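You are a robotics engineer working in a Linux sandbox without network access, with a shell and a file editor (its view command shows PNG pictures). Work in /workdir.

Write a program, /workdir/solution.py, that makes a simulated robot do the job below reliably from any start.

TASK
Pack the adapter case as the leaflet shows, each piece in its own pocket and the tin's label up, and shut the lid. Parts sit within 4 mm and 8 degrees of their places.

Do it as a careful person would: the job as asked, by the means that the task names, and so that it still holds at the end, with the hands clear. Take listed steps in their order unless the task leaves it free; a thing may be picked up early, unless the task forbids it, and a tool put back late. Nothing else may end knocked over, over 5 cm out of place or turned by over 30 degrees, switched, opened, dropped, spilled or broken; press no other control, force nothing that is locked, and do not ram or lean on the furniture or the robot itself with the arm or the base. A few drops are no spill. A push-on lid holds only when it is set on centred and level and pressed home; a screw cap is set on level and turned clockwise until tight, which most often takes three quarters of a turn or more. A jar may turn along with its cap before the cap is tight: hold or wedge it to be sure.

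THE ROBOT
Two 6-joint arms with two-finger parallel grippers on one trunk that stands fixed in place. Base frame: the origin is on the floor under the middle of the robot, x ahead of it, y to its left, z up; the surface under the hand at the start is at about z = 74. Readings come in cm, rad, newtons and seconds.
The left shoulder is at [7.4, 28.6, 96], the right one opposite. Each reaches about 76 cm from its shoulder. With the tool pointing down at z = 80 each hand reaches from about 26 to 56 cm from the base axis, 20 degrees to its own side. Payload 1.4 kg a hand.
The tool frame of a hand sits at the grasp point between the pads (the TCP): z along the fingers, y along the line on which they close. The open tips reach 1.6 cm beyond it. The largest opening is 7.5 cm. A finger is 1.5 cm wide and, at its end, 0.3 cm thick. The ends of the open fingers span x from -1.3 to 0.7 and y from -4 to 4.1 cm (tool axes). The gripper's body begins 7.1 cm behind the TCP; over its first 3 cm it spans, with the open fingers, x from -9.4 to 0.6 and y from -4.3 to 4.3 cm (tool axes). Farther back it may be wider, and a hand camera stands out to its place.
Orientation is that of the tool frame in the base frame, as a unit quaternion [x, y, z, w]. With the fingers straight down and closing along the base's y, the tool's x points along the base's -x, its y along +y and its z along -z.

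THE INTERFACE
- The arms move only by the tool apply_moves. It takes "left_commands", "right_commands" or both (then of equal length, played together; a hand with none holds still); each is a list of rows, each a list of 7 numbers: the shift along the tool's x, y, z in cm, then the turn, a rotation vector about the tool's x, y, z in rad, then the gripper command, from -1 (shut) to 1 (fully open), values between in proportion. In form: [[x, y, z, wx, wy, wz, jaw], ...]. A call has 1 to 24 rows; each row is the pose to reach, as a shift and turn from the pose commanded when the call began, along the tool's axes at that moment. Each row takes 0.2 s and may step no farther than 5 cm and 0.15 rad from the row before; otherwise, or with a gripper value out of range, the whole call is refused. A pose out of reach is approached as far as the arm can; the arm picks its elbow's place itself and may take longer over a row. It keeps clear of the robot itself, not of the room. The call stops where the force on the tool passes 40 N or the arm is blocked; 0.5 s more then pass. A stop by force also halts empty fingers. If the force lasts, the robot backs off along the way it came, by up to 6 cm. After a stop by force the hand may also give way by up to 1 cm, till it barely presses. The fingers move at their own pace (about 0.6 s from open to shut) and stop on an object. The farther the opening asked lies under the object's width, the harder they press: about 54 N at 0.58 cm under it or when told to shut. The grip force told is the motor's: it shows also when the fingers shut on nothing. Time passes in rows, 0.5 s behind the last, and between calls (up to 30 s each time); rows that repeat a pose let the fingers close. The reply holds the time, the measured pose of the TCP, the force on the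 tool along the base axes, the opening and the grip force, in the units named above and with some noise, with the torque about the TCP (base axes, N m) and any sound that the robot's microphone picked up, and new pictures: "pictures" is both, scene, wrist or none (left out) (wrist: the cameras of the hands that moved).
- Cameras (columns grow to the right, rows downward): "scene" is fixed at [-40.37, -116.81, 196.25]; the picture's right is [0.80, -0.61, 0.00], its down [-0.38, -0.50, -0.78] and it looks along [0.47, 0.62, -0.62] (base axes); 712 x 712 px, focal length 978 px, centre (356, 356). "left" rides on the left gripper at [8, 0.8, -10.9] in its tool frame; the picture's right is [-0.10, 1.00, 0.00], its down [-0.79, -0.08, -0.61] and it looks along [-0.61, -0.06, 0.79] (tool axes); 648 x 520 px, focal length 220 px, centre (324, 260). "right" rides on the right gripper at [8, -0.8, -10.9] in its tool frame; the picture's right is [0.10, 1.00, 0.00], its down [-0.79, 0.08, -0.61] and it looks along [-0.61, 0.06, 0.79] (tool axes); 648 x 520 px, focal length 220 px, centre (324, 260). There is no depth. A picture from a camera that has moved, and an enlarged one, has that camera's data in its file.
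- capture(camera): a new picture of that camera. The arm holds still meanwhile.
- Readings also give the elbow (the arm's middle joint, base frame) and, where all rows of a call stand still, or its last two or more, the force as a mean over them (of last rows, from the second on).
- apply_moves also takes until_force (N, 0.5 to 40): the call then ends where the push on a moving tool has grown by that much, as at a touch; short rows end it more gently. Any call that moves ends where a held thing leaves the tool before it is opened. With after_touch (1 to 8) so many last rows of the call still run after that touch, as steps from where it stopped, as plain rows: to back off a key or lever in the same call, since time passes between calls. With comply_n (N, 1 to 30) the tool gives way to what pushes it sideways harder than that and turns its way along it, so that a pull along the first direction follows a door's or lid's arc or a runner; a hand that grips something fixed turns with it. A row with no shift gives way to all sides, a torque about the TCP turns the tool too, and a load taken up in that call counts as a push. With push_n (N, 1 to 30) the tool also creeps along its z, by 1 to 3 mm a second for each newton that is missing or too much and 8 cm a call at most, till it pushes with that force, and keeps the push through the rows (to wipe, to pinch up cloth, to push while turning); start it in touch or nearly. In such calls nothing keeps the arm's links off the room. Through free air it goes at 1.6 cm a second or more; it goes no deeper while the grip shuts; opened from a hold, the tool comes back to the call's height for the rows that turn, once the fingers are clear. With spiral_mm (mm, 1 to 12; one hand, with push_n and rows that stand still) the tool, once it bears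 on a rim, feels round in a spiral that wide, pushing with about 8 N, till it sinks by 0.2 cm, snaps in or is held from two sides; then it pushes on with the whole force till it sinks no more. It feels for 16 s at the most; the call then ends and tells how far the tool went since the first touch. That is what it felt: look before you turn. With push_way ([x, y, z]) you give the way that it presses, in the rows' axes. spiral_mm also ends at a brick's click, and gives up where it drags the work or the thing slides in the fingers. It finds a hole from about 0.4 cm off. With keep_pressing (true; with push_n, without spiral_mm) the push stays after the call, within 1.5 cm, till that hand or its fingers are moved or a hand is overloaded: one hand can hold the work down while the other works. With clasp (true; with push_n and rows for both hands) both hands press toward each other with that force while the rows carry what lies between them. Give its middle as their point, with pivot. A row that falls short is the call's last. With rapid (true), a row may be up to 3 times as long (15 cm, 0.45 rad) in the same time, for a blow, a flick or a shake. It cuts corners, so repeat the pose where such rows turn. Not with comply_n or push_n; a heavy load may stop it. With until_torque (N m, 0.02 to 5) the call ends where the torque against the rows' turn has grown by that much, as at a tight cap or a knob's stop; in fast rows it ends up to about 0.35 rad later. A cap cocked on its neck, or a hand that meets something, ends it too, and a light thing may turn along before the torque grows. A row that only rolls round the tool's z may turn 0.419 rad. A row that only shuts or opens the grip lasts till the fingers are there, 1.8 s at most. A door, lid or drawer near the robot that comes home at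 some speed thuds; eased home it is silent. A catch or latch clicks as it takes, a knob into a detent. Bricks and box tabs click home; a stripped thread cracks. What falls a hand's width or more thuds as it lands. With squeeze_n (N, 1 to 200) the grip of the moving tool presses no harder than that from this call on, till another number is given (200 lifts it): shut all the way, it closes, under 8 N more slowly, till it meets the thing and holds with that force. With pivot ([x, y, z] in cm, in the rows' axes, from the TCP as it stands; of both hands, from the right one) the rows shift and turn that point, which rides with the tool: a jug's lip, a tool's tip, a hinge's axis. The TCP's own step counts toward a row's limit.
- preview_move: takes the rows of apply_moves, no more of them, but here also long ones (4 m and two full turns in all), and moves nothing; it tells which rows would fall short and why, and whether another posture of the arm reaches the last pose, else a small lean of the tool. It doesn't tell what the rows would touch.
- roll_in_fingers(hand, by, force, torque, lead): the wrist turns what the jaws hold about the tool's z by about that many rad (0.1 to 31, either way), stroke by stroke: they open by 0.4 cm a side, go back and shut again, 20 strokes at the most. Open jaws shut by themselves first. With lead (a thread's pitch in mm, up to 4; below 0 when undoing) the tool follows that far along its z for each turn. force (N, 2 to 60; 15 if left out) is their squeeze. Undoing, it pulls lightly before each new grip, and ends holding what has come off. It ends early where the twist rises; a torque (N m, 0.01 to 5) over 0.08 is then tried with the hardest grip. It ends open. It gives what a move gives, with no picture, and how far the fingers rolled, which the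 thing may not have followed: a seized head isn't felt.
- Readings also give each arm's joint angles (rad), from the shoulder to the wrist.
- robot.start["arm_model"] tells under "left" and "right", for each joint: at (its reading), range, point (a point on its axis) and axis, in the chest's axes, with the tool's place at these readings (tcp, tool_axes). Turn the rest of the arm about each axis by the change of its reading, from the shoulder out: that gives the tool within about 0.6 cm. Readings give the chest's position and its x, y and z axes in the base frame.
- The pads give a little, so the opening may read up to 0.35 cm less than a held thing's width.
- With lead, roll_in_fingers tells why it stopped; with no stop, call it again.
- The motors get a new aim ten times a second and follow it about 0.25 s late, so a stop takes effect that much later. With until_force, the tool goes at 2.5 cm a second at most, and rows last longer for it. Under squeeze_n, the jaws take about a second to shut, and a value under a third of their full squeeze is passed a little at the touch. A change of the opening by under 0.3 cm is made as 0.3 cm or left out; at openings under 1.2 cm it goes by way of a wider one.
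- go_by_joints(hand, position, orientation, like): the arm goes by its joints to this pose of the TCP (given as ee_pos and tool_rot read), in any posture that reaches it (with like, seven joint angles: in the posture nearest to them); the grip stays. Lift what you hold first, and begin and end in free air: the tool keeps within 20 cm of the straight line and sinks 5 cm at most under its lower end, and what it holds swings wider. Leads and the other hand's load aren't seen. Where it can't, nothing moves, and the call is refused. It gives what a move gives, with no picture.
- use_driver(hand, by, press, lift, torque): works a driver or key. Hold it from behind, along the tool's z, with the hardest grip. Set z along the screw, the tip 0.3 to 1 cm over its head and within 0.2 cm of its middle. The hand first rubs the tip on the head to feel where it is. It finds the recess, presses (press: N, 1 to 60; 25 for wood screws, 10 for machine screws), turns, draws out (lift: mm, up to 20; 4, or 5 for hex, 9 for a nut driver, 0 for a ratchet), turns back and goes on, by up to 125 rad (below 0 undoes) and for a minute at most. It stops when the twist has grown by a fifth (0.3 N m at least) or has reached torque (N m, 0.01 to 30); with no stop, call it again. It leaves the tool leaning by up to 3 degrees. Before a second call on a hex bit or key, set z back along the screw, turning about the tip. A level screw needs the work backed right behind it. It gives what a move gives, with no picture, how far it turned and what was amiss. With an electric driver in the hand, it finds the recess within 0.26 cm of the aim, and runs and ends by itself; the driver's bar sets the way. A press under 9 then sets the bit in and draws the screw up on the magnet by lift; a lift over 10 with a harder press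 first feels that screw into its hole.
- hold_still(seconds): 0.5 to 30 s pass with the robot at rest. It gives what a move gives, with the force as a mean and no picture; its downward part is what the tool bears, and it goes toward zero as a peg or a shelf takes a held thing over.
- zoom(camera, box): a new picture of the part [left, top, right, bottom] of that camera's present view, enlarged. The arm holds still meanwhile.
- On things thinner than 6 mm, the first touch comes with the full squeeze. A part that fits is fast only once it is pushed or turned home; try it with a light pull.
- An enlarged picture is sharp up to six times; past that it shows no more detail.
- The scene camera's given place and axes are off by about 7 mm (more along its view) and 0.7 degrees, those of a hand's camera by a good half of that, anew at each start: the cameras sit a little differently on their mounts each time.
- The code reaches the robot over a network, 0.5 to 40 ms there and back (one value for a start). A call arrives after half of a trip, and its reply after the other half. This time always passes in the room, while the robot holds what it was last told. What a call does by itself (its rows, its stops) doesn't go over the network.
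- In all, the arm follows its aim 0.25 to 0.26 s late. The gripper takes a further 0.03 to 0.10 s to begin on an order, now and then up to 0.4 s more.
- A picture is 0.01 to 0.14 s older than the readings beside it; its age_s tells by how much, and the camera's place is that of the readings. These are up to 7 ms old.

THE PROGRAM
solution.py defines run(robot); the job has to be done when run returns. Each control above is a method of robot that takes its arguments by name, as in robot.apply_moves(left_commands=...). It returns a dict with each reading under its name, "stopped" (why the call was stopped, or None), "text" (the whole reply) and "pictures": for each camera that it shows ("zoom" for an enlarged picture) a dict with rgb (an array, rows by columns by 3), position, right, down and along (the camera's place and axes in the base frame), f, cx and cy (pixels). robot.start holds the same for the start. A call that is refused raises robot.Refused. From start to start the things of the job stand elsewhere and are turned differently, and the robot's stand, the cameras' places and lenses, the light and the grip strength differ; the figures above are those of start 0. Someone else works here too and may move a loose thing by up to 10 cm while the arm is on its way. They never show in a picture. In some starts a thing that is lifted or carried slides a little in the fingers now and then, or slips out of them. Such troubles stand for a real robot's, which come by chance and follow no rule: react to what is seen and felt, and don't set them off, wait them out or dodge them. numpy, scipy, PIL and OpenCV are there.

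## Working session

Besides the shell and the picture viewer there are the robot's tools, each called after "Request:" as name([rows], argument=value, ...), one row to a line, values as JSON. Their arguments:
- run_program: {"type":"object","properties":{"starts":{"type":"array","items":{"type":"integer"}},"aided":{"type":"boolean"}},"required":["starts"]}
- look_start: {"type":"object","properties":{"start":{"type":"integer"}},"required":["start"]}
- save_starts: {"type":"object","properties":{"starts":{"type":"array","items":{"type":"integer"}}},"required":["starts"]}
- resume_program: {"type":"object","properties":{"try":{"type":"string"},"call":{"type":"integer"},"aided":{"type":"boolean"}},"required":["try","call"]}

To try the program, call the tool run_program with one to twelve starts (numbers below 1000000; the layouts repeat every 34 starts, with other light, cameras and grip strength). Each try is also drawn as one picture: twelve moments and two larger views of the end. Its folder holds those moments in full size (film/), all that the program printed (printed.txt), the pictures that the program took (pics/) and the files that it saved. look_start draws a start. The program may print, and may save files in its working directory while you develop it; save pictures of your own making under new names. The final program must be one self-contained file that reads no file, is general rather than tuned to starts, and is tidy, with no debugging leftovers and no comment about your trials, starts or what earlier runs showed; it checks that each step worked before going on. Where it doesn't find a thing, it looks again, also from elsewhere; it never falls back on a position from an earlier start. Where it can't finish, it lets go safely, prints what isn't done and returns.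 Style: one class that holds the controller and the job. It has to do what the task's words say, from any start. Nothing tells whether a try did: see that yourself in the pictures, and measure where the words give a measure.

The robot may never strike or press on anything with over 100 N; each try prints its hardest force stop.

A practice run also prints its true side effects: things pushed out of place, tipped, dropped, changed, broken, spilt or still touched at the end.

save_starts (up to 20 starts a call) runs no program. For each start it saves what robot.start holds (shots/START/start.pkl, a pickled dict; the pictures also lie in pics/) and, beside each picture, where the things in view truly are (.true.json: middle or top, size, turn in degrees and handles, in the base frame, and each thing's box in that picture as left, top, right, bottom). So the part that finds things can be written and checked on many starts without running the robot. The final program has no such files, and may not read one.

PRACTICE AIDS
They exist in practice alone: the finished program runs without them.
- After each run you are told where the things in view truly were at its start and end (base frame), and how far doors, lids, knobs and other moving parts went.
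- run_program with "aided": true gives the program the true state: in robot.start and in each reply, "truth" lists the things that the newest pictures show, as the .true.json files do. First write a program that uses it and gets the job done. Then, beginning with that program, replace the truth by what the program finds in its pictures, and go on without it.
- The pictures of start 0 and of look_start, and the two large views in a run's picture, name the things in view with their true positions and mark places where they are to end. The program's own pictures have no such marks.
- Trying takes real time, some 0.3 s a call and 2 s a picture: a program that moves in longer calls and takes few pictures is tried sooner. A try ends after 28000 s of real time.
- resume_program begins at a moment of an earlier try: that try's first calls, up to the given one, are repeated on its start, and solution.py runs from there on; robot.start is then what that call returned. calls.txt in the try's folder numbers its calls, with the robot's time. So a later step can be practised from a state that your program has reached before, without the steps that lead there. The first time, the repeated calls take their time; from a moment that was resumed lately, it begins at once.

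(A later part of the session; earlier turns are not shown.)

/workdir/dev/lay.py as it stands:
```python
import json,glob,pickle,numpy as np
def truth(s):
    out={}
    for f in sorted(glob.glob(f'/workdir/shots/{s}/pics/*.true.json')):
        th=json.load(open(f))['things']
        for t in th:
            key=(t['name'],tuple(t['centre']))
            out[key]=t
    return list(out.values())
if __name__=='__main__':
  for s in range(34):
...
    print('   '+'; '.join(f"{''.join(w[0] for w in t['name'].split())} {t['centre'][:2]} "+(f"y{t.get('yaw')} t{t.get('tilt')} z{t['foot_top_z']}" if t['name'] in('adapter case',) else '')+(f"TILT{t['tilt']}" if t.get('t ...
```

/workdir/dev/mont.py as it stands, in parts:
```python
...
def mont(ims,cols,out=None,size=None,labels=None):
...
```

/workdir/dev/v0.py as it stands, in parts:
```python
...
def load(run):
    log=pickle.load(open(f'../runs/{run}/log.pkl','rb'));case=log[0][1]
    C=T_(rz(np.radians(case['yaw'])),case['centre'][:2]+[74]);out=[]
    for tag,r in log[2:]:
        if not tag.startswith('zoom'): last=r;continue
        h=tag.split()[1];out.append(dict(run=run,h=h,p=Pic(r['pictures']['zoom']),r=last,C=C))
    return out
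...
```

```bash
cd /workdir; ls; ls dev runs; cat dev/f1.py; cat dev/v0.py
```

```text
dev
pics
runs
shots
solution.py
start0
dev:
G.pkl
b1.py
e1.py
e2.py
err.pkl
f1.py
f2.py
fit0.pkl
g1.py
k1.py
kin.py
lay.py
m0.png
m1.png
mont.py
o1.py
r1.py
v0.py

runs:
002_start1
004_start2
004_start3
005_start3
006_start3
007_start13
007_start27
007_start3
007_start37
008_start3
009_start3
010_start2
010_start31
import numpy as np,sys
from lay import truth
np.set_printoptions(precision=2,suppress=True,linewidth=170)
def turn(axis,a):
    a=np.asarray(a,float);T=np.zeros(a.shape+(4,4));i,j=(axis+1)%3,(axis+2)%3
    T[...,axis,axis]=T[...,3,3]=1;T[...,i,i]=T[...,j,j]=np.cos(a);T[...,j,i]=np.sin(a);T[...,i,j]=-np.sin(a);return T
def shift(*p):
    p=np.asarray(p[0] if len(p)==1 else p,float);T=np.zeros(p.shape[:-1]+(4,4))+np.eye(4);T[...,:3,3]=p;return T
def apply(T,X): return X@np.swapaxes(T[...,:3,:3],-1,-2)+T[...,None,:3,3]
inv=np.linalg.inv
LO=np.array([-2.583,-1.535,0.5,-1.535,0.035,-2.059]);HI=np.array([3.019,2.059,3.054,1.535,3.106,2.059])
def links(s,q):
    a=shift(6,-30*s,96)@turn(2,s*q[...,0])@shift(2,0,0)@turn(1,q[...,1])
    b=a@shift(0,0,26.4)@turn(1,q[...,2]);c=b@shift(-6,0,24.5)@turn(1,q[...,3])@shift(0,0,7.4)
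    return a,b,c,c@turn(0,s*(q[...,4]-np.pi/2))@turn(2,s*q[...,5])@shift(4.4,0,16.63)
def ik(s,T):
    W=(T@[-4.4,0,-16.63,1])[...,:3]-[6,-30*s,96];a=np.arctan2(W[...,1],W[...,0]);M=turn(2,-a)@T
    pitch=np.arctan2(M[...,0,2],M[...,2,2])%(2*np.pi)
    r=np.hypot(W[...,0],W[...,1])-2-7.4*np.sin(pitch);z=W[...,2]-7.4*np.cos(pitch);L1,L2=26.4,np.hypot(6,24.5)
    e=np.arccos(np.clip((r*r+z*z-L1*L1-L2*L2)/(2*L1*L2),-1,1));q2=np.arctan2(r,z)-np.arctan2(L2*np.sin(e),L1+L2*np.cos(e));q4=e+np.arctan2(6,24.5)
    return np.stack([s*a,q2,q4,pitch-q2-q4,np.pi/2-s*np.arcsin(M[...,1,2]),s*np.arctan2(M[...,1,0],M[...,1,1])],-1)
def hand(s,op):
    S=[]
    for z,back,t in((1.4,-.7,.34),(.8,-1.2,.42),(.1,-1.9,.55),(-.7,-2.6,.7),(-1.7,-3.6,1.),(-3,-5.4,1.6),(-4.9,-9.4,2.4)):
        for x in np.linspace(.65-t/2,back+t/2,int((.65-back)/max(t,.7))+1):
            S+=[(x,k*(op+t)/2,z,t/2) for k in(-1,1)]
    S+=[(x,y,-7,1.2) for x in np.linspace(-8.4,-.4,5) for y in(-3.3,-1.1,1.1,3.3)]
    S+=[(-4.4,0,z,3.1) for z in(-10,-13,-16,-19)]+[(-8,0,-9,1.7),(8,-.8*s,-10.9,1.8)]+[(x,-.5*s,-11,.7) for x in(0,1.5,3,4.5,6)]
    return np.array(S)
def balls(s,q,op):
    a,b,c,T=links(s,q);H=hand(s,op)
    B=np.array([(-6*min(1,z/6),0,z,3.3) for z in(6,10,14,18,21)]);Cc=np.array([(0,0,-7.4,4),(0,0,-4,3.7),(-3.5,0,0,3.3),(-6,0,0,3.3)])
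    return np.concatenate([apply(T,H[:,:3]),apply(b,B[:,:3]),apply(c,Cc[:,:3])],-2),np.r_[H[:,3],B[:,3],Cc[:,3]]
def box(X,T,lo,hi):
    Y=apply(inv(T),X);d=np.maximum(np.array(lo)-Y,Y-hi);return np.linalg.norm(np.maximum(d,0),axis=-1)+np.minimum(d.max(-1),0)
def cyl(X,p,r,top): 
    a=np.hypot(X[...,0]-p[0],X[...,1]-p[1])-r;b=X[...,2]-top;return np.hypot(np.maximum(a,0),np.maximum(b,0))+np.minimum(np.maximum(a,b),0)
K=[('large pilot ring',3,2.2,(-6.8,3),1.1,.3),('small pilot ring',2.5,2.2,(-6.8,-3.7),1.1,.3),('large drive hub',2.25,4.2,(-6.8,3),1.1,.7),('small drive hub',1.75,3.8,(-6.8,-3.7),1.1,.7),
('red injector sleeve',1,3.2,(-1.2,3.6),.9,.35),('yellow injector sleeve',1.15,3.2,(1.9,3.6),.9,.35),('purple injector sleeve',1.3,3.2,(5.3,3.6),.9,.35),('blue injector sleeve',1.45,3.2,(8.9,3.6),.9,.35),
('brass adapter',.7,4.2,(-1.4,-3.6),.9,.5),('brass adapter',.7,4.2,(1.8,-3.6),.9,.5),('seal tin',2.6,2.6,(7.4,-3.4),1.05,.3)]
def clear(s,q,op,C,cyls,L):
    X,r=balls(s,q,op);need=np.where(r<.4,.1,.5);lid=C@shift(0,7.55,2.6)@turn(0,np.radians(-105))
    d=np.minimum(X[...,2]-74,box(X,C,[-11.5,-7.5,0],[11.5,7.5,2.4]))
    d=np.minimum(d,box(X,lid,[-11.5,-15.2,0],[11.5,0,3.7]))
    for x in(-6.5,6.5): d=np.minimum(d,box(X,lid,[x-1.3,-15.6,-1.3],[x+1.3,-15,1.2]))
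    d=np.minimum(d,box(X,np.eye(4),[-9,-45.5,80],[15.2,45.5,86.7])-1)
    if L is not None: d=np.minimum(d,box(X,L@shift(0,-9.65,0)@turn(0,np.radians(-27)),[-21,0,0],[21,5,29.7])-1)
    for p,rr,top,m in cyls: d=np.minimum(d,cyl(X,p,rr,top)-m)
    return (d-r-need).min(-1)
TI=np.array([-25,-15,-8,0,8,15,22,30,37,43,48,52]);YA=np.arange(-180,180,7.5)
def feas(s,p,op,C,cyls,L,ups):
    T=turn(2,np.radians(YA))[None]@turn(1,np.radians(180-TI))[:,None]@shift(0,0,-.8);ok=np.ones(T.shape[:2],bool);cl=np.full(T.shape[:2],9.)
    for u in ups:
        q=ik(s,shift(p+[0,0,u])@T);ok&=((q>LO+.03)&(q<HI-.05)).all(-1)
        if ok.any(): cl[ok]=np.minimum(cl[ok],clear(s,q[ok],op,C,cyls,L))
    return np.where(ok,cl,-9)
if __name__=='__main__':
  for st in range(34):
    T=truth(st);t={x['name']:x for x in T};C=shift(t['adapter case']['centre'][:2]+[74])@turn(2,np.radians(t['adapter case']['yaw']))
    L=shift(t['leaflet']['centre'][:2]+[74])@turn(2,np.radians(t['leaflet']['yaw'])) if 'leaflet' in t else None
    if st==8: t['small drive hub']=dict(centre=[30,30])
    br=[x for x in T if x['name']=='brass adapter'];P=[np.array((br.pop() if k[0][:2]=='br' else t[k[0]])['centre'][:2]) for k in K]
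    cy=[(p,max(k[1],1.1 if k[1]<1 else 0),74+k[2],.3) for p,k in zip(P,K)];txt=[]
    for i,k in enumerate(K):
        others=cy[:i]+cy[i+1:];goal=(C@[*k[3],k[4]+k[2]-k[5],1])[:3]
        A=np.array([feas(s,np.r_[P[i],74+k[2]-k[5]],min(7.5,2*k[1]+1.6),C,others,L,(0,2,4)) for s in(-1,1)]).max(-1)
        B=np.array([feas(s,goal,2*k[1]+.5,C,others,L,(.5,2,3.5)) for s in(-1,1)]).max(-1)
        cy[i]=(goal[:2],cy[i][1],74+k[4]+k[2],0)
        both=(A>0)&(B>0);nm=''.join(w[0] for w in k[0].split())
        f=lambda M:'/'.join('LR'[j]+str(TI[M[j]>0][np.argmin(abs(TI[M[j]>0]))]) for j in(0,1) if (M[j]>0).any()) or 'NONE(%.1f)'%M.max()
        if both.any():
            m=abs(TI[both.any(0)]).min()
            if m>15: txt.append(f'{nm}:{f(both)}(pl {f(B)})')
        else: txt.append(f'{nm}:RELAY[{f(A)}>{f(B)}]')
    print(st,' '.join(txt))
import numpy as np,cv2,pickle
from kin import *
from scipy.optimize import least_squares
from scipy.ndimage import map_coordinates
np.set_printoptions(precision=3,suppress=True,linewidth=170)
G0=dict(zf=2.3,zb=np.array([1.,1,.6,.6,.6,.6,.6,.6,1]),cz=.12,ch=0.12,rd=0.45,
 P=np.array([[-6.72,3.08,3.08],[-6.7,-3.57,2.58],[-1.2,3.67,1.08],[1.9,3.65,1.23],[5.25,3.7,1.38],[8.85,3.7,1.53],[-1.35,-3.5,.76],[1.8,-3.5,.76],[7.37,-3.25,2.68]]),
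 D=np.array([[-1.2,1.23],[1.9,1.23],[5.25,1.23],[8.85,1.23]]),W=np.array([11.05,7.05]),zr=2.6)
class Pic:
    def __init__(s,p):
        s.rgb=p['rgb'];s.f=p['f'];s.c=np.array([p['cx'],p['cy']])-.5
        M=np.c_[p['right'],p['down'],p['along']];s.T=T_(Rot.from_matrix(M).as_matrix(),p['position'])
        a=cv2.GaussianBlur(s.rgb.astype('f4'),(0,0),.8)/255;r,g,b=a[...,0],a[...,1],a[...,2]
        s.ch={'y':np.minimum(r,g)-b,'v':a.max(-1),'b':b-r}
        s.a=a
    def pr(s,X): return X[...,:2]/X[...,2:]*s.f+s.c
def app(T,X): return X@T[:3,:3].T+T[:3,3]
def ex(v): return T_(Rot.from_rotvec(v[3:]).as_matrix(),v[:3])
def pts(G,ids):
    # ids: kind,index,param
    k,i,a=ids[:,0].astype(int),ids[:,1].astype(int),ids[:,2]
    X=np.zeros((len(k),3));c,s=np.cos(a),np.sin(a)
    m=k<=2;P=G['P'][i[m]];r=P[:,2]+(k[m]==2)*G['ch']
    X[m]=np.c_[P[:,0]+r*c[m],P[:,1]+r*s[m],np.choose(k[m],[G['zb'][i[m]],G['zf']-G.get('cz',G['ch']),G['zf']])]
    m=k==3;D=G['D'][i[m]];X[m]=np.c_[D[:,0]+G['rd']*c[m],D[:,1]+G['rd']*s[m],np.full(m.sum(),G['zf']+.01)]
    m=k==4
    for j,(ax,sg) in enumerate([(0,1),(1,1),(0,-1),(1,-1)]):
        n=m&(i==j);X[n,ax]=sg*G['W'][ax];X[n,1-ax]=a[n];X[n,2]=G['zf']
    return X
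def model(G,eye):
    ids=[];out=[]
    for i,(x,y,r) in enumerate(G['P']):
        a=np.linspace(0,2*np.pi,int(16+10*r),endpoint=False)
        for k in (0,1,2):
            I=np.c_[a*0+k,a*0+i,a];X=pts(G,I);ok=np.ones(len(a),bool)
            for k2,z,rr in((0,G['zb'][i],r),(1,G['zf']-G.get('cz',G['ch']),r),(2,G['zf'],r+G['ch'])):
                if k2==k: continue
                Q=X+(eye-X)*((z-X[:,2])/(eye[2]-X[:,2]))[:,None]
                ok&=np.hypot(Q[:,0]-x,Q[:,1]-y)<rr-(.1 if 0 in (k,k2) else 0)
            ids.append(I[ok]);out.append(np.c_[np.cos(a),np.sin(a),a*0][ok])
    for i in range(4):
        a=np.linspace(0,2*np.pi,20,endpoint=False);ids.append(np.c_[a*0+3,a*0+i,a]);out.append(np.c_[np.cos(a),np.sin(a),a*0])
    for j,(ax,sg) in enumerate([(0,1),(1,1),(0,-1),(1,-1)]):
        if sg*eye[ax]<G['W'][ax]-.5:
            a=np.arange(-G['W'][1-ax]+1,G['W'][1-ax]-1,.6);ids.append(np.c_[a*0+4,a*0+j,a]);n=np.zeros((len(a),3));n[:,ax]=-sg;out.append(-n*-1*-1*-1)
    return np.vstack(ids),np.vstack(out)
def search(p,M,G,w):
    eye=np.linalg.inv(M)[:3,3];ids,out=model(G,eye);X=pts(G,ids)
    if 1: out[ids[:,0]==4]*=1
    u=p.pr(app(M,X));t=p.pr(app(M,X+.01*np.cross([0,0,1],out)))-u;o=p.pr(app(M,X+.01*out))-u
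    n=np.c_[t[:,1],-t[:,0]];n/=np.linalg.norm(n,axis=1)[:,None];n*=np.sign((n*o).sum(1))[:,None]
    s=np.arange(-w-2,w+2.1,.5);S=u[:,None]+n[:,None]*s[:,None]
    ok=(S.min((1,2))>1)&(S[...,0].max(1)<646)&(S[...,1].max(1)<p.rgb.shape[0]-2)
    prof=np.zeros(S.shape[:2])
    for ch,m in(('y',ids[:,0]<=2),('v',ids[:,0]==3),('b',ids[:,0]==4)):
        prof[m]=map_coordinates(p.ch[ch],[S[m][...,1],S[m][...,0]],order=1,mode='nearest')
    g=prof[:,:-4]-prof[:,4:];ss=s[2:-2];j=np.clip(g.argmax(1),1,g.shape[1]-2);ar=np.arange(len(j))
    a,b,c=g[ar,j-1],g[ar,j],g[ar,j+1];d=ss[j]+.5*np.clip((a-c)/(2*(a-2*b+c)-1e-9),-1,1)
    ok&=(b>.05)&(j>1)&(j<g.shape[1]-2)
    return ids[ok],(u+n*d[:,None])[ok],n[ok]
def resid(p,M,G,m): return ((p.pr(app(M,pts(G,m[0])))-m[1])*m[2]).sum(1)
def fit(p,M,G,ws=(14,10,6,4,3)):
    for w in ws:
        m=search(p,M,G,w)
        r=least_squares(lambda v:resid(p,M@ex(v),G,m),np.zeros(6),loss='cauchy',f_scale=w/6);M=M@ex(r.x)
    return M,m,r.fun
def coarse(p,M,G):
    y=(p.ch['y']>.12).astype('f4');dk=(p.a.max(-1)<.42).astype('f4');bl=(p.ch['b']>.15).astype('f4')
    g=np.array([[x,y_,2.3] for x in np.arange(-11.25,11.3,.5) for y_ in np.arange(-7.25,7.3,.5)])
    ins=np.any(np.hypot(g[:,None,0]-G['P'][:,0],g[:,None,1]-G['P'][:,1])<G['P'][:,2],1);rim=(abs(g[:,0])>11)|(abs(g[:,1])>7)
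    def sc(M,F):
        u=p.pr(app(M,g));f=lambda im,m:map_coordinates(im,[u[m,1],u[m,0]],order=1).sum()
        return 1.5*f(F[0],ins)+f(F[1],~ins&~rim)-f(F[0],~ins)+2*f(F[2],rim)
    from scipy.optimize import minimize
    for sg in(10,4):
        F=[cv2.GaussianBlur(i,(0,0),sg) for i in(y,dk,bl)]
        if sg==10:
            M=max((M@ex(np.array([a,b,0,0,0,0])) for a in np.arange(-3,3.1,1) for b in np.arange(-3,3.1,1)),key=lambda M:sc(M,F))
        s=np.array([1,1,1,.05,.05,.05])
        r=minimize(lambda v:-sc(M@ex(v*s),F)+3*v[3:]@v[3:],np.zeros(6),method='BFGS',options=dict(maxiter=25,eps=1e-2));M=M@ex(r.x*s)
    return M
def load(run):
    log=pickle.load(open(f'../runs/{run}/log.pkl','rb'));case=log[0][1]
    C=T_(rz(np.radians(case['yaw'])),case['centre'][:2]+[74]);out=[]
    for tag,r in log[2:]:
        if not tag.startswith('zoom'): last=r;continue
        h=tag.split()[1];out.append(dict(run=run,h=h,p=Pic(r['pictures']['zoom']),r=last,C=C))
    return out
def draw(p,M,G,m=None):
    im=p.rgb[...,::-1].copy();ids,_=model(G,np.linalg.inv(M)[:3,3])
    for u in p.pr(app(M,pts(G,ids))): cv2.circle(im,tuple(np.round(u).astype(int)),1,(0,0,255),-1)
    return im
if __name__=='__main__':
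    from mont import mont
    res=[];ims=[]
    for run in('007_start3','007_start37','007_start27','007_start13'):
        for k,d in enumerate(load(run)):
            p=d['p'];M=coarse(p,np.linalg.inv(p.T)@d['C'],G0);M,m,r=fit(p,M,G0);d['M']=M
            d['q']=((abs(r)<1.5).sum(),np.median(abs(r)));res.append((run,k,M,d['q']))
            if k%10==0: ims.append(draw(p,M,G0))
        print(run,[(int(a[3][0]),round(float(a[3][1]),1)) for a in res if a[0]==run])
    pickle.dump(res,open('fit0.pkl','wb'));mont(ims,4,'m0.png',(486,390))
```

```bash
cd /workdir; cat solution.py; cat dev/lay.py dev/mont.py dev/e2.py; cat shots/0/pics/000_scene.true.json | head -c 6000
```

```text
import numpy as np
from scipy.spatial.transform import Rotation as Rot
def rx(a):
    c,s=np.cos(a),np.sin(a); return np.array([[1,0,0],[0,c,-s],[0,s,c]])
def ry(a):
    c,s=np.cos(a),np.sin(a); return np.array([[c,0,s],[0,1,0],[-s,0,c]])
def rz(a):
    c,s=np.cos(a),np.sin(a); return np.array([[c,-s,0],[s,c,0],[0,0,1]])
def T_(R,p):
    T=np.eye(4);T[:3,:3]=R;T[:3,3]=p;return T
DOWN=np.diag([-1.,1,-1])
LO=np.array([-2.583,-1.535,0.035,-1.535,0.035,-2.059]);HI=np.array([3.019,2.059,3.054,1.535,3.106,2.059])
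def fk(h,q,full=False):
    s=1 if h=='right' else -1
    R=rz(s*q[0]);p=np.array([6,-30*s,96.])+R@[2,0,0];P=[p]
    for a,v in ((q[1],[0,0,26.4]),(q[2],[-6,0,24.5]),(q[3],[0,0,7.4])):
        R=R@ry(a);p=p+R@v;P.append(p)
    R=R@rx(s*(q[4]-np.pi/2))@rz(s*q[5])
    T=T_(R,p+R@[4.4,0,16.63])
    return (T,P) if full else T
def ik(h,T):
    s=1 if h=='right' else -1
    W=T[:3,3]-T[:3,:3]@[4.4,0,16.63]-[6,-30*s,96]
    a=np.arctan2(W[1],W[0]);M=rz(-a)@T[:3,:3]
    pitch=np.arctan2(M[0,2],M[2,2])%(2*np.pi);b=-np.arcsin(M[1,2]);c=np.arctan2(M[1,0],M[1,1])
    r=np.hypot(W[0],W[1])-2-7.4*np.sin(pitch);z=W[2]-7.4*np.cos(pitch)
    L1,L2=26.4,np.hypot(6,24.5)
    ce=(r*r+z*z-L1*L1-L2*L2)/(2*L1*L2)
    if abs(ce)>1: return None
    e=np.arccos(ce);q2=np.arctan2(r,z)-np.arctan2(L2*np.sin(e),L1+L2*ce);q4=e+np.arctan2(6,24.5)
    q=np.array([s*a,q2,q4,pitch-q2-q4,s*b+np.pi/2,s*c])
    return q if np.all(q>LO+.03) and np.all(q<HI-.03) else None
def tool(p,yaw,tilt): return T_(rz(yaw)@ry(-tilt)@DOWN,p)
def run(robot):
    case=[t for t in robot.start['truth'] if t['name']=='adapter case'][0]
    C=T_(rz(np.radians(case['yaw'])),case['centre'][:2]+[74])
    h='left';S={}
    def go(h,T):
        S['T']=T
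        return robot.go_by_joints(hand=h,position=list(T[:3,3]),orientation=list(Rot.from_matrix(T[:3,:3]).as_quat()))
    def line(B,step=1.,**k):
        D=np.linalg.inv(S['T'])@B; w=Rot.from_matrix(D[:3,:3]).as_rotvec();S['T']=B
        n=int(max(np.linalg.norm(D[:3,3])/step,np.linalg.norm(w)/.14))+1
        r=robot.apply_moves(**{h+'_commands':[list(D[:3,3]*k/n)+list(w*k/n)+[-1] for k in range(1,n+1)]},**k)
        x=[l for l in r['text'].split('\n') if not l.startswith(('left_','right_','chest','time','truth'))]
        if x: print('   ',x)
        return r
    def at(y,z,x=0): return tool((C@[x,y,z-74+1.6,1])[:3],np.radians(case['yaw']+90+S.get('y',0)),.1)
    def tell(tag,r):
        c=robot.capture(camera='scene');t={x['name']:x for x in c['truth']}
        print(tag,r[h+'_ee_pos'],r[h+'_force'],r['stopped'],t.get('adapter case lid',{}).get('now'),t['adapter case']['centre'],t['adapter case']['yaw'])
    go('right',tool([26,-45,99],-.6,0))
    if case['yaw']==-85:
        go(h,at(8,94));line(at(17,94),3);line(at(17,88),3)
        for y in(13,11,9,7.5,6.5,5.5,4.5,3.5,2.5,1.5):
            r=line(at(y,88),.6);tell(y,r)
            r=line(at(y+3,88));r=robot.hold_still(seconds=4);tell('back',r)
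        r=line(at(-3,88),2);tell('up',r)
    else:
        S['y']=90
        go(h,at(-3.4,94,7.4));line(at(-3.4,79,7.4),2);r=line(at(-3.4,75.6,7.4),.5);tell('in',r)
        for k in range(1,6):
            r=line(at(-3.4-2.4*k,75.6,7.4+.4*k),.5);tell(k,r)
        r=line(at(-15.4,94,9.4),2);tell('up',r)
import json,glob,pickle,numpy as np
def truth(s):
    out={}
    for f in sorted(glob.glob(f'/workdir/shots/{s}/pics/*.true.json')):
        th=json.load(open(f))['things']
        for t in th:
            key=(t['name'],tuple(t['centre']))
            out[key]=t
    return list(out.values())
if __name__=='__main__':
  for s in range(34):
    T=truth(s); d=pickle.load(open(f'shots/{s}/start.pkl','rb')); P=d['pictures']
    print('---',s,'scene',P['scene']['position'],P['scene']['f'],P['left']['f'],P['right']['f'],d['left_ee_pos'],d['right_ee_pos'], d['chest position'])
    print('   '+'; '.join(f"{''.join(w[0] for w in t['name'].split())} {t['centre'][:2]} "+(f"y{t.get('yaw')} t{t.get('tilt')} z{t['foot_top_z']}" if t['name'] in('adapter case',) else '')+(f"TILT{t['tilt']}" if t.get('tilt') else '')+(f"now{t['now']}" if 'now' in t else '') for t in T))
import cv2,numpy as np
def mont(ims,cols,out=None,size=None,labels=None):
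    if size is None: size=(ims[0].shape[1],ims[0].shape[0])
    L=[cv2.resize(i,size,interpolation=cv2.INTER_AREA if i.shape[1]>size[0] else cv2.INTER_CUBIC) for i in ims]
    if labels:
        for i,l in zip(L,labels): cv2.putText(i,str(l),(4,18),0,0.6,(0,0,0),3);cv2.putText(i,str(l),(4,18),0,0.6,(0,255,255),1)
    while len(L)%cols: L.append(np.zeros_like(L[0]))
    M=np.vstack([np.hstack(L[i:i+cols]) for i in range(0,len(L),cols)])
    if out: cv2.imwrite(out,M)
    return M
from v0 import *
out=pickle.load(open('err.pkl','rb'))
def tau(h,q):
    T,P=fk(h,q,True);s=1 if h=='right' else -1
    pts=[(P[0]+P[1])/2,(P[1]+P[2])/2,P[2],P[3],T[:3,3]+T[:3,:3]@[-4.4,0,-9]];m=[1.2,.9,.4,.4,.8]
    ax=rz(s*q[0])[:,1]
    return np.array([sum(mm*np.cross(p-P[j],[0,0,-.0981])@ax for p,mm in list(zip(pts,m))[j:]) for j in range(3)])
for run in('007_start3','007_start37','007_start27','007_start13'):
    D=[d for d in out if d['run']==run and not(run in('007_start3','007_start37') and d['k']==22)]
    for d in D: d['q']=ik(d['h'],d['Tr']) if ik(d['h'],d['Tr']) is not None else d['q'];d['tau']=tau(d['h'],d['q'])
    def f(v,raw=False):
        R=[]
        for d in D:
            o=v[:15] if d['h']=='left' else v[15:30]
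            q=d['q']+o[:6];q[1:4]+=o[12:15]*d['tau']
            C=d['C']@ex(np.array([v[30],v[31],v[33],0,0,v[32]]))
            mount=d['mount']@ex(o[6:12])
            E=np.linalg.inv(fk(d['h'],q))@C@np.linalg.inv(d['M'])@np.linalg.inv(mount)
            R.append(np.r_[E[:3,3],np.degrees(Rot.from_matrix(E[:3,:3]).as_rotvec())])
        if raw: return np.array(R)
        pr=np.r_[[.03]*6,[.3]*3,[.006]*3,[.005]*3]
        return np.r_[(np.array(R)/[.1,.1,.1,.15,.15,.15]).ravel(),v/np.r_[pr,pr,.04,.04,.006,.1]]
    r=least_squares(f,np.zeros(34));v=r.x;R=f(v,True)
    print(run,'rms',R.std(0),'case',v[30:])
    for o in(v[:15],v[15:30]): print('  dq',np.degrees(o[:6]).round(2),'mount',o[6:9].round(2),np.degrees(o[9:12]).round(2),'sag deg/Nm',np.degrees(o[12:]).round(2))
print(D[0]['tau'],D[-1]['tau'])
{"time_s": 0.0, "things": [{"name": "adapter case", "centre": [37.0, -2.0, 75.3], "size": [23.0, 15.0, 2.6], "yaw": 142.0, "tilt": 0, "foot_top_z": [74.0, 76.6], "box": [280, 379, 371, 385]}, {"name": "large pilot ring", "centre": [52.3, 21.5, 75.1], "size": [6.0, 6.0, 2.2], "yaw": 64.0, "tilt": 0, "foot_top_z": [74.0, 76.2], "box": [299, 310, 320, 335]}, {"name": "large drive hub", "centre": [26.9, 28.1, 76.1], "size": [4.5, 4.5, 4.2], "yaw": 88.0, "tilt": 0, "foot_top_z": [74.0, 78.2], "box": [170, 334, 195, 363]}, {"name": "small pilot ring", "centre": [37.4, 23.9, 75.1], "size": [5.0, 5.0, 2.2], "yaw": -125.0, "tilt": 0, "foot_top_z": [74.0, 76.2]}, {"name": "small drive hub", "centre": [35.1, 34.4, 75.9], "size": [3.5, 3.5, 3.8], "yaw": -65.0, "tilt": 0, "foot_top_z": [74.0, 77.8], "box": [193, 308, 211, 332]}, {"name": "red injector sleeve", "centre": [32.3, -28.9, 75.6], "size": [2.0, 2.0, 3.2], "yaw": 153.0, "tilt": 0, "foot_top_z": [74.0, 77.2], "box": [375, 493, 388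, 514]}, {"name": "yellow injector sleeve", "centre": [40.5, -25.4, 75.6], "size": [2.3, 2.3, 3.2], "yaw": 128.0, "tilt": 0, "foot_top_z": [74.0, 77.2], "box": [399, 460, 413, 482]}, {"name": "purple injector sleeve", "centre": [53.1, -26.6, 75.6], "size": [2.6, 2.6, 3.2], "yaw": -164.0, "tilt": 0, "foot_top_z": [74.0, 77.2], "box": [456, 433, 472, 455]}, {"name": "blue injector sleeve", "centre": [57.0, -16.8, 75.6], "size": [2.9, 2.9, 3.2], "yaw": -60.0, "tilt": 0, "foot_top_z": [74.0, 77.2], "box": [436, 395, 453, 418]}, {"name": "brass adapter", "centre": [27.4, -23.5, 76.1], "size": [2.2, 1.9, 4.2], "yaw": -61.0, "tilt": 0, "foot_top_z": [74.0, 78.2], "box": [333, 484, 345, 507]}, {"name": "brass adapter", "centre": [32.9, -21.7, 76.1], "size": [2.2, 1.9, 4.2], "yaw": -169.0, "tilt": 0, "foot_top_z": [74.0, 78.2], "box": [352, 464, 364, 487]}, {"name": "seal tin", "centre": [27.4, 19.6, 75.3], "size": [5.2, 5.2, 2.6], "yaw": 69.0, "tilt": 0, "foot_top_z": [74.0, 76.6], "box": [193, 359, 221, 385]}, {"name": "adapter case lid", "centre": [29.5, -11.5, 83.3], "handles": [[29.5, -11.4, 91.6]], "moves": "turns", "axis": [0.78, -0.62, 0.0], "pivot": [32.3, -7.9, 76.6], "now": 105.0, "shut_open": [0.0, 105.0], "box": [278, 376, 373, 448]}, {"name": "o-ring carton", "centre": [36.5, -59.5, 74.8], "size": [6.0, 4.4, 1.7], "yaw": -96.0, "tilt": 0, "foot_top_z": [74.0, 75.7], "box": [507, 590, 556, 637]}]}
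```

View /workdir/start0/pics/000_scene.png

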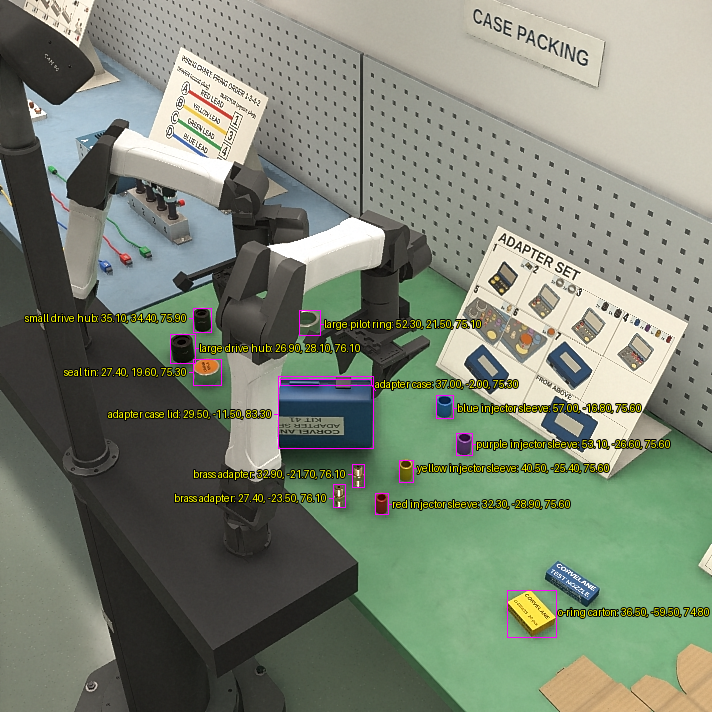

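```bash
cd /workdir/dev; cat > lay2.py <<'E'
from lay import *
A=[]
for s in range(34):
    T=truth(s);t={x['name']:x for x in T};c=t['adapter case']
    P=np.array([x['centre'][:2] for x in T if any(k in x['name'] for k in('ring ','pilot','hub','sleeve','brass','seal tin')) and 'carton' not in x['name']])
    D=np.linalg.norm(P[:,None]-P,axis=2)+np.eye(len(P))*99
    l=t.get('leaflet')
    print(s,c['centre'][:2],c['yaw'],len(P),P.min(0),P.max(0),'mind %.1f'%D.min(),l and (l['centre'][:2],l['yaw']))
    A+=list(P)
A=np.array(A);print(A.min(0),A.max(0))
E
python lay2.py; ls ../runs/007_start3/pics | head -50; python -c "
import pickle
d=pickle.load(open('../shots/0/start.pkl','rb'));print(d.keys());print(d['pictures']['left'].keys());print(d['text'][:1500])"
```

```text
0 [37.0, -2.0] 142.0 11 [ 26.9 -28.9] [57.  34.4] mind 5.8 None
1 [48.5, 2.0] -98.0 11 [ 29.5 -29. ] [71.1 35.8] mind 5.1 None
2 [34.0, 3.5] -175.0 11 [ 27.  -34.2] [57.9 35.9] mind 6.9 None
3 [38.9, 10.5] -101.0 11 [ 22.2 -27.9] [59.2 45.3] mind 8.5 ([72.3, -11.9], -77.0)
4 [45.6, 6.1] -88.0 11 [ 28.5 -30.4] [70.9 36.5] mind 5.9 None
5 [47.9, -4.5] -117.0 11 [ 28.4 -32.9] [66.1 37.1] mind 7.5 None
6 [58.5, 6.5] -81.0 11 [ 23.4 -34.9] [55.3 36.9] mind 8.3 ([68.7, -29.9], -100.0)
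7 [52.4, -5.5] 72.0 11 [ 28.1 -30.1] [65.6 40.2] mind 10.6 None
8 [46.5, 15.8] -93.0 10 [ 30.3 -27.7] [57.7 47.7] mind 3.9 None
9 [47.7, 5.0] 2.0 11 [ 29.1 -31.7] [60.8 40.6] mind 5.5 None
10 [39.2, 7.2] 105.0 11 [ 21.1 -30.3] [57.2 39.9] mind 5.4 None
11 [27.1, -8.6] -89.0 11 [ 18.8 -32.4] [52.9 32.1] mind 6.6 ([67.5, -34.0], -91.0)
12 [50.2, 4.4] 92.0 11 [ 23.6 -23.4] [67.  38.4] mind 5.6 None
13 [42.6, 6.2] -178.0 11 [ 23.9 -28.7] [59.1 38.7] mind 9.0 None
14 [49.4, -13.8] 43.0 11 [ 29.2 -39.7] [65.4 21.9] mind 7.3 None
15 [35.7, 7.6] -49.0 11 [ 26.7 -26.1] [61.8 39.2] mind 7.8 None
16 [49.1, 8.3] -168.0 11 [ 24.2 -33.7] [67.1 38.4] mind 9.9 ([70.6, -28.0], -89.0)
17 [36.0, 3.8] 125.0 11 [ 28.6 -24.3] [56.7 42.2] mind 5.0 ([71.9, -20.5], -96.0)
18 [39.1, 4.5] -80.0 11 [ 19.8 -39.6] [47.8 34.5] mind 5.7 ([66.4, -20.8], -84.0)
19 [34.9, -2.5] 72.0 11 [ 22.6 -43.3] [59.8 31.1] mind 6.6 None
20 [53.0, 18.6] 167.0 11 [ 22.7 -18.7] [41.4 49. ] mind 5.1 None
21 [48.9, 13.1] 161.0 11 [ 27.2 -33.5] [64.2 45.7] mind 6.3 ([68.0, -23.7], -99.0)
22 [48.5, 4.1] -104.0 11 [ 29.2 -30.4] [66.6 38. ] mind 5.4 None
23 [38.5, 4.7] -12.0 11 [ 32.2 -30.1] [62.8 40.8] mind 6.6 None
24 [61.4, 19.7] 155.0 11 [ 26.5 -19.5] [60.8 49.8] mind 5.2 None
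25 [51.7, 1.4] -93.0 11 [ 32.6 -33.1] [62.9 34. ] mind 7.1 None
26 [50.5, -12.1] 13.0 11 [ 29.7 -40. ] [58.3 22.2] mind 5.4 None
27 [48.4, -4.0] -82.0 11 [ 29.5 -36. ] [64.5 26.7] mind 4.9 None
28 [51.9, -8.4] 151.0 11 [ 32.7 -37.6] [71.7 27.8] mind 6.1 None
29 [50.0, -0.4] 97.0 11 [ 29.2 -35. ] [61.5 26.3] mind 6.4 ([76.6, -23.2], -100.0)
30 [45.1, 13.9] -71.0 11 [ 23.5 -21. ] [64.7 50.6] mind 6.1 None
31 [37.6, 2.6] -85.0 11 [ 20.2 -27.9] [53.4 45.3] mind 7.0 ([69.5, -23.0], -94.0)
32 [48.0, 9.5] -179.0 11 [ 24.1 -28.3] [57.1 44.5] mind 6.4 None
33 [39.5, -3.4] -173.0 11 [ 23.  -30.4] [63.  41.5] mind 6.4 None
[ 18.8 -43.3] [71.7 50.6]
000_left.json
000_left.png
000_right.json
000_right.png
000_scene.json
000_scene.png
003_zoom.json
003_zoom.png
006_zoom.json
006_zoom.png
010_zoom.json
010_zoom.png
013_zoom.json
013_zoom.png
016_zoom.json
016_zoom.png
020_zoom.json
020_zoom.png
023_zoom.json
023_zoom.png
025_zoom.json
025_zoom.png
027_zoom.json
027_zoom.png
030_zoom.json
030_zoom.png
032_zoom.json
032_zoom.png
034_zoom.json
034_zoom.png
036_zoom.json
036_zoom.png
038_zoom.json
038_zoom.png
041_zoom.json
041_zoom.png
045_zoom.json
045_zoom.png
049_zoom.json
049_zoom.png
052_zoom.json
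052_zoom.png
055_zoom.json
055_zoom.png
058_zoom.json
058_zoom.png
062_zoom.json
062_zoom.png
065_zoom.json
065_zoom.png
dict_keys(['stopped', 'text', 'time_s', 'left_ee_pos', 'left_tool_rot', 'left_force', 'left_ft_torque', 'left_opening', 'left_grasp_force', 'left_joint angles', 'left_elbow', 'right_ee_pos', 'right_tool_rot', 'right_force', 'right_ft_torque', 'right_opening', 'right_grasp_force', 'right_joint angles', 'right_elbow', 'chest position', 'chest axes', 'pictures', 'arm_model'])
dict_keys(['position', 'right', 'down', 'along', 'f', 'cx', 'cy', 'age_s', 'rgb'])
time_s: 0.0
left_ee_pos: [26.92, 4.9, 96.15]
left_tool_rot: [0.001, 1.0, 0.0, 0.002]
left_force: [0.4, 0.1, 0.6]
left_ft_torque: [0.03, 0.0, -0.01]
left_opening: 7.5
left_grasp_force: 0.1
left_joint angles: [0.782, 0.323, 0.0, 1.522, 1.295, 1.573, 0.78]
left_elbow: [13.3, 22.7, 121.0]
right_ee_pos: [32.02, -23.08, 99.16]
right_tool_rot: [0.001, 1.0, 0.002, -0.001]
right_force: [-0.7, 0.4, -0.2]
right_ft_torque: [0.02, 0.02, 0.02]
right_opening: 7.5
right_grasp_force: 0.0
right_joint angles: [0.222, 0.154, 0.0, 1.614, 1.375, 1.567, 0.223]
right_elbow: [11.89, -28.7, 122.1]
chest position: [0.01, 0.01, 96.0]
chest axes: [[1.0, -0.0002, 0.0], [0.0002, 1.0, 0.0], [0.0, 0.0, 1.0]]
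```

View /workdir/start0/pics/000_left.png

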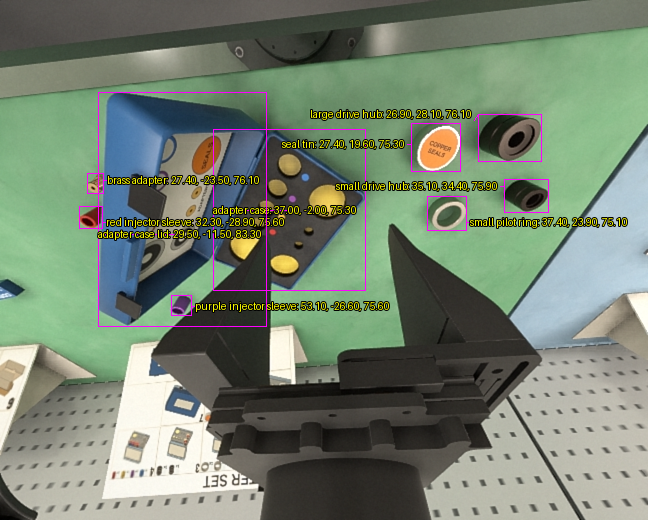

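```bash
cd /workdir/dev; df -h /workdir | tail -1; python -c "
import pickle,numpy as np
np.set_printoptions(precision=3,suppress=True)
print(pickle.load(open('G.pkl','rb')))
import cv2,glob
from mont import mont
F=sorted(glob.glob('../runs/007_start27/pics/*zoom.png'))[::4][:3]+sorted(glob.glob('../runs/007_start13/pics/*zoom.png'))[1::7][:3]
mont([cv2.imread(f) for f in F],3,'m0.png',(540,433))
ims=[cv2.imread(f'../shots/{s}/pics/000_scene.png')[130:600,150:712] for s in (1,2,4,7,9,14,20,24,26,28,30,33)]
mont(ims,4,'m1.png',(400,335),labels=(1,2,4,7,9,14,20,24,26,28,30,33))
"; grep -n -i "thud\|click\|sound" -r ../runs/009_start3/printed.txt ../runs/008_start3/printed.txt | head; tail -30 ../runs/009_start3/printed.txt
```

```text
/dev/vda        252G  1.9G   80G   3% /
{'zf': 2.3, 'zb': array([1.099, 1.084, 0.906, 0.896, 0.891, 0.887, 0.899, 0.89 , 1.054]), 'cz': np.float64(0.1891354390915492), 'ch': np.float64(0.18015676478086687), 'rd': np.float64(0.4645623608400646), 'P': array([[-6.779,  2.997,  3.042],
       [-6.782, -3.683,  2.546],
       [-1.197,  3.599,  1.033],
       [ 1.896,  3.6  ,  1.187],
       [ 5.288,  3.6  ,  1.338],
       [ 8.878,  3.6  ,  1.488],
       [-1.398, -3.584,  0.732],
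       [ 1.794, -3.583,  0.733],
       [ 7.379, -3.381,  2.651]]), 'D': array([[-1.192,  1.203],
       [ 1.897,  1.203],
       [ 5.287,  1.203],
       [ 8.876,  1.203]]), 'W': array([11.05 ,  7.068]), 'zr': 2.6}
(13, 87) [53.11, 7.26, 90.09] [4.1, -1.3, 3.0] None 94.9 [38.9, 10.5, 75.3] [] []
(11, 87) [51.18, 7.72, 90.16] [3.4, -2.0, 1.3] None 85.5 [38.9, 10.5, 75.3] [] []
(9, 87) [49.19, 8.13, 90.19] [2.5, -0.8, 3.8] None 77.9 [38.9, 10.5, 75.3] [] []
back [49.48, 8.35, 89.14] [-1.5, 1.4, -0.1] None 75.9 [38.9, 10.5, 75.3] [] []
(7, 87) [45.86, 9.24, 88.47] [1.9, -0.8, -0.6] None 62.5 [38.9, 10.5, 75.3] [] []
(5, 87) [43.79, 9.62, 88.52] [0.0, -0.5, -0.1] None 50.6 [38.9, 10.5, 75.3] [] []
back [45.79, 9.14, 89.18] [-0.5, 0.6, 0.1] None -0.0 [38.9, 10.5, 75.3] [] []
(3, 86.5) [41.91, 9.89, 87.88] [2.2, -0.9, -0.7] None -0.0 [38.9, 10.5, 75.3] [] []
(1, 85.5) [39.96, 10.34, 86.89] [3.1, -2.2, 0.1] None -0.0 [38.9, 10.5, 75.3] [] []
back [41.82, 9.92, 87.75] [-1.7, 0.1, -0.8] None -0.0 [38.9, 10.5, 75.3] [] []
(-1, 84) [37.97, 10.69, 85.47] [1.6, -0.9, -0.2] None -0.0 [38.9, 10.5, 75.3] [] []
(-2, 83) [36.96, 10.91, 84.5] [0.9, -0.6, -0.5] None -0.0 [40.6, 8.3, 75.3] [] []
(-3, 82) [35.92, 11.1, 83.53] [1.9, -0.3, 0.0] None -0.0 [43.6, 4.4, 75.3] [] []
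(-3, 81) [36.07, 10.98, 82.82] [0.2, 0.3, 0.6] None -0.0 [43.6, 4.4, 75.3] [] []
(-3, 80.5) [35.92, 11.03, 82.22] [0.6, -0.2, -0.4] None -0.0 [43.6, 4.4, 75.3] [] []
(-3, 80) [35.94, 10.96, 81.81] [-0.5, -1.0, 0.5] None -0.0 [43.6, 4.4, 75.3] [] []
(-3, 79.5) [35.94, 11.04, 81.24] [-0.6, 0.0, 0.4] None -0.0 [43.6, 4.4, 75.3] [] []
(-3, 79) [35.92, 11.04, 80.83] [-0.8, -0.2, 2.5] None -0.0 [43.6, 4.4, 75.3] [] []
(-3, 78.5) [35.92, 11.01, 80.38] [-0.4, 0.9, 1.2] None -0.0 [43.7, 4.4, 75.3] [] []
up [35.88, 11.11, 89.41] [-0.1, -0.3, -0.4] None -0.0 [43.7, 4.4, 75.3] [] []
```

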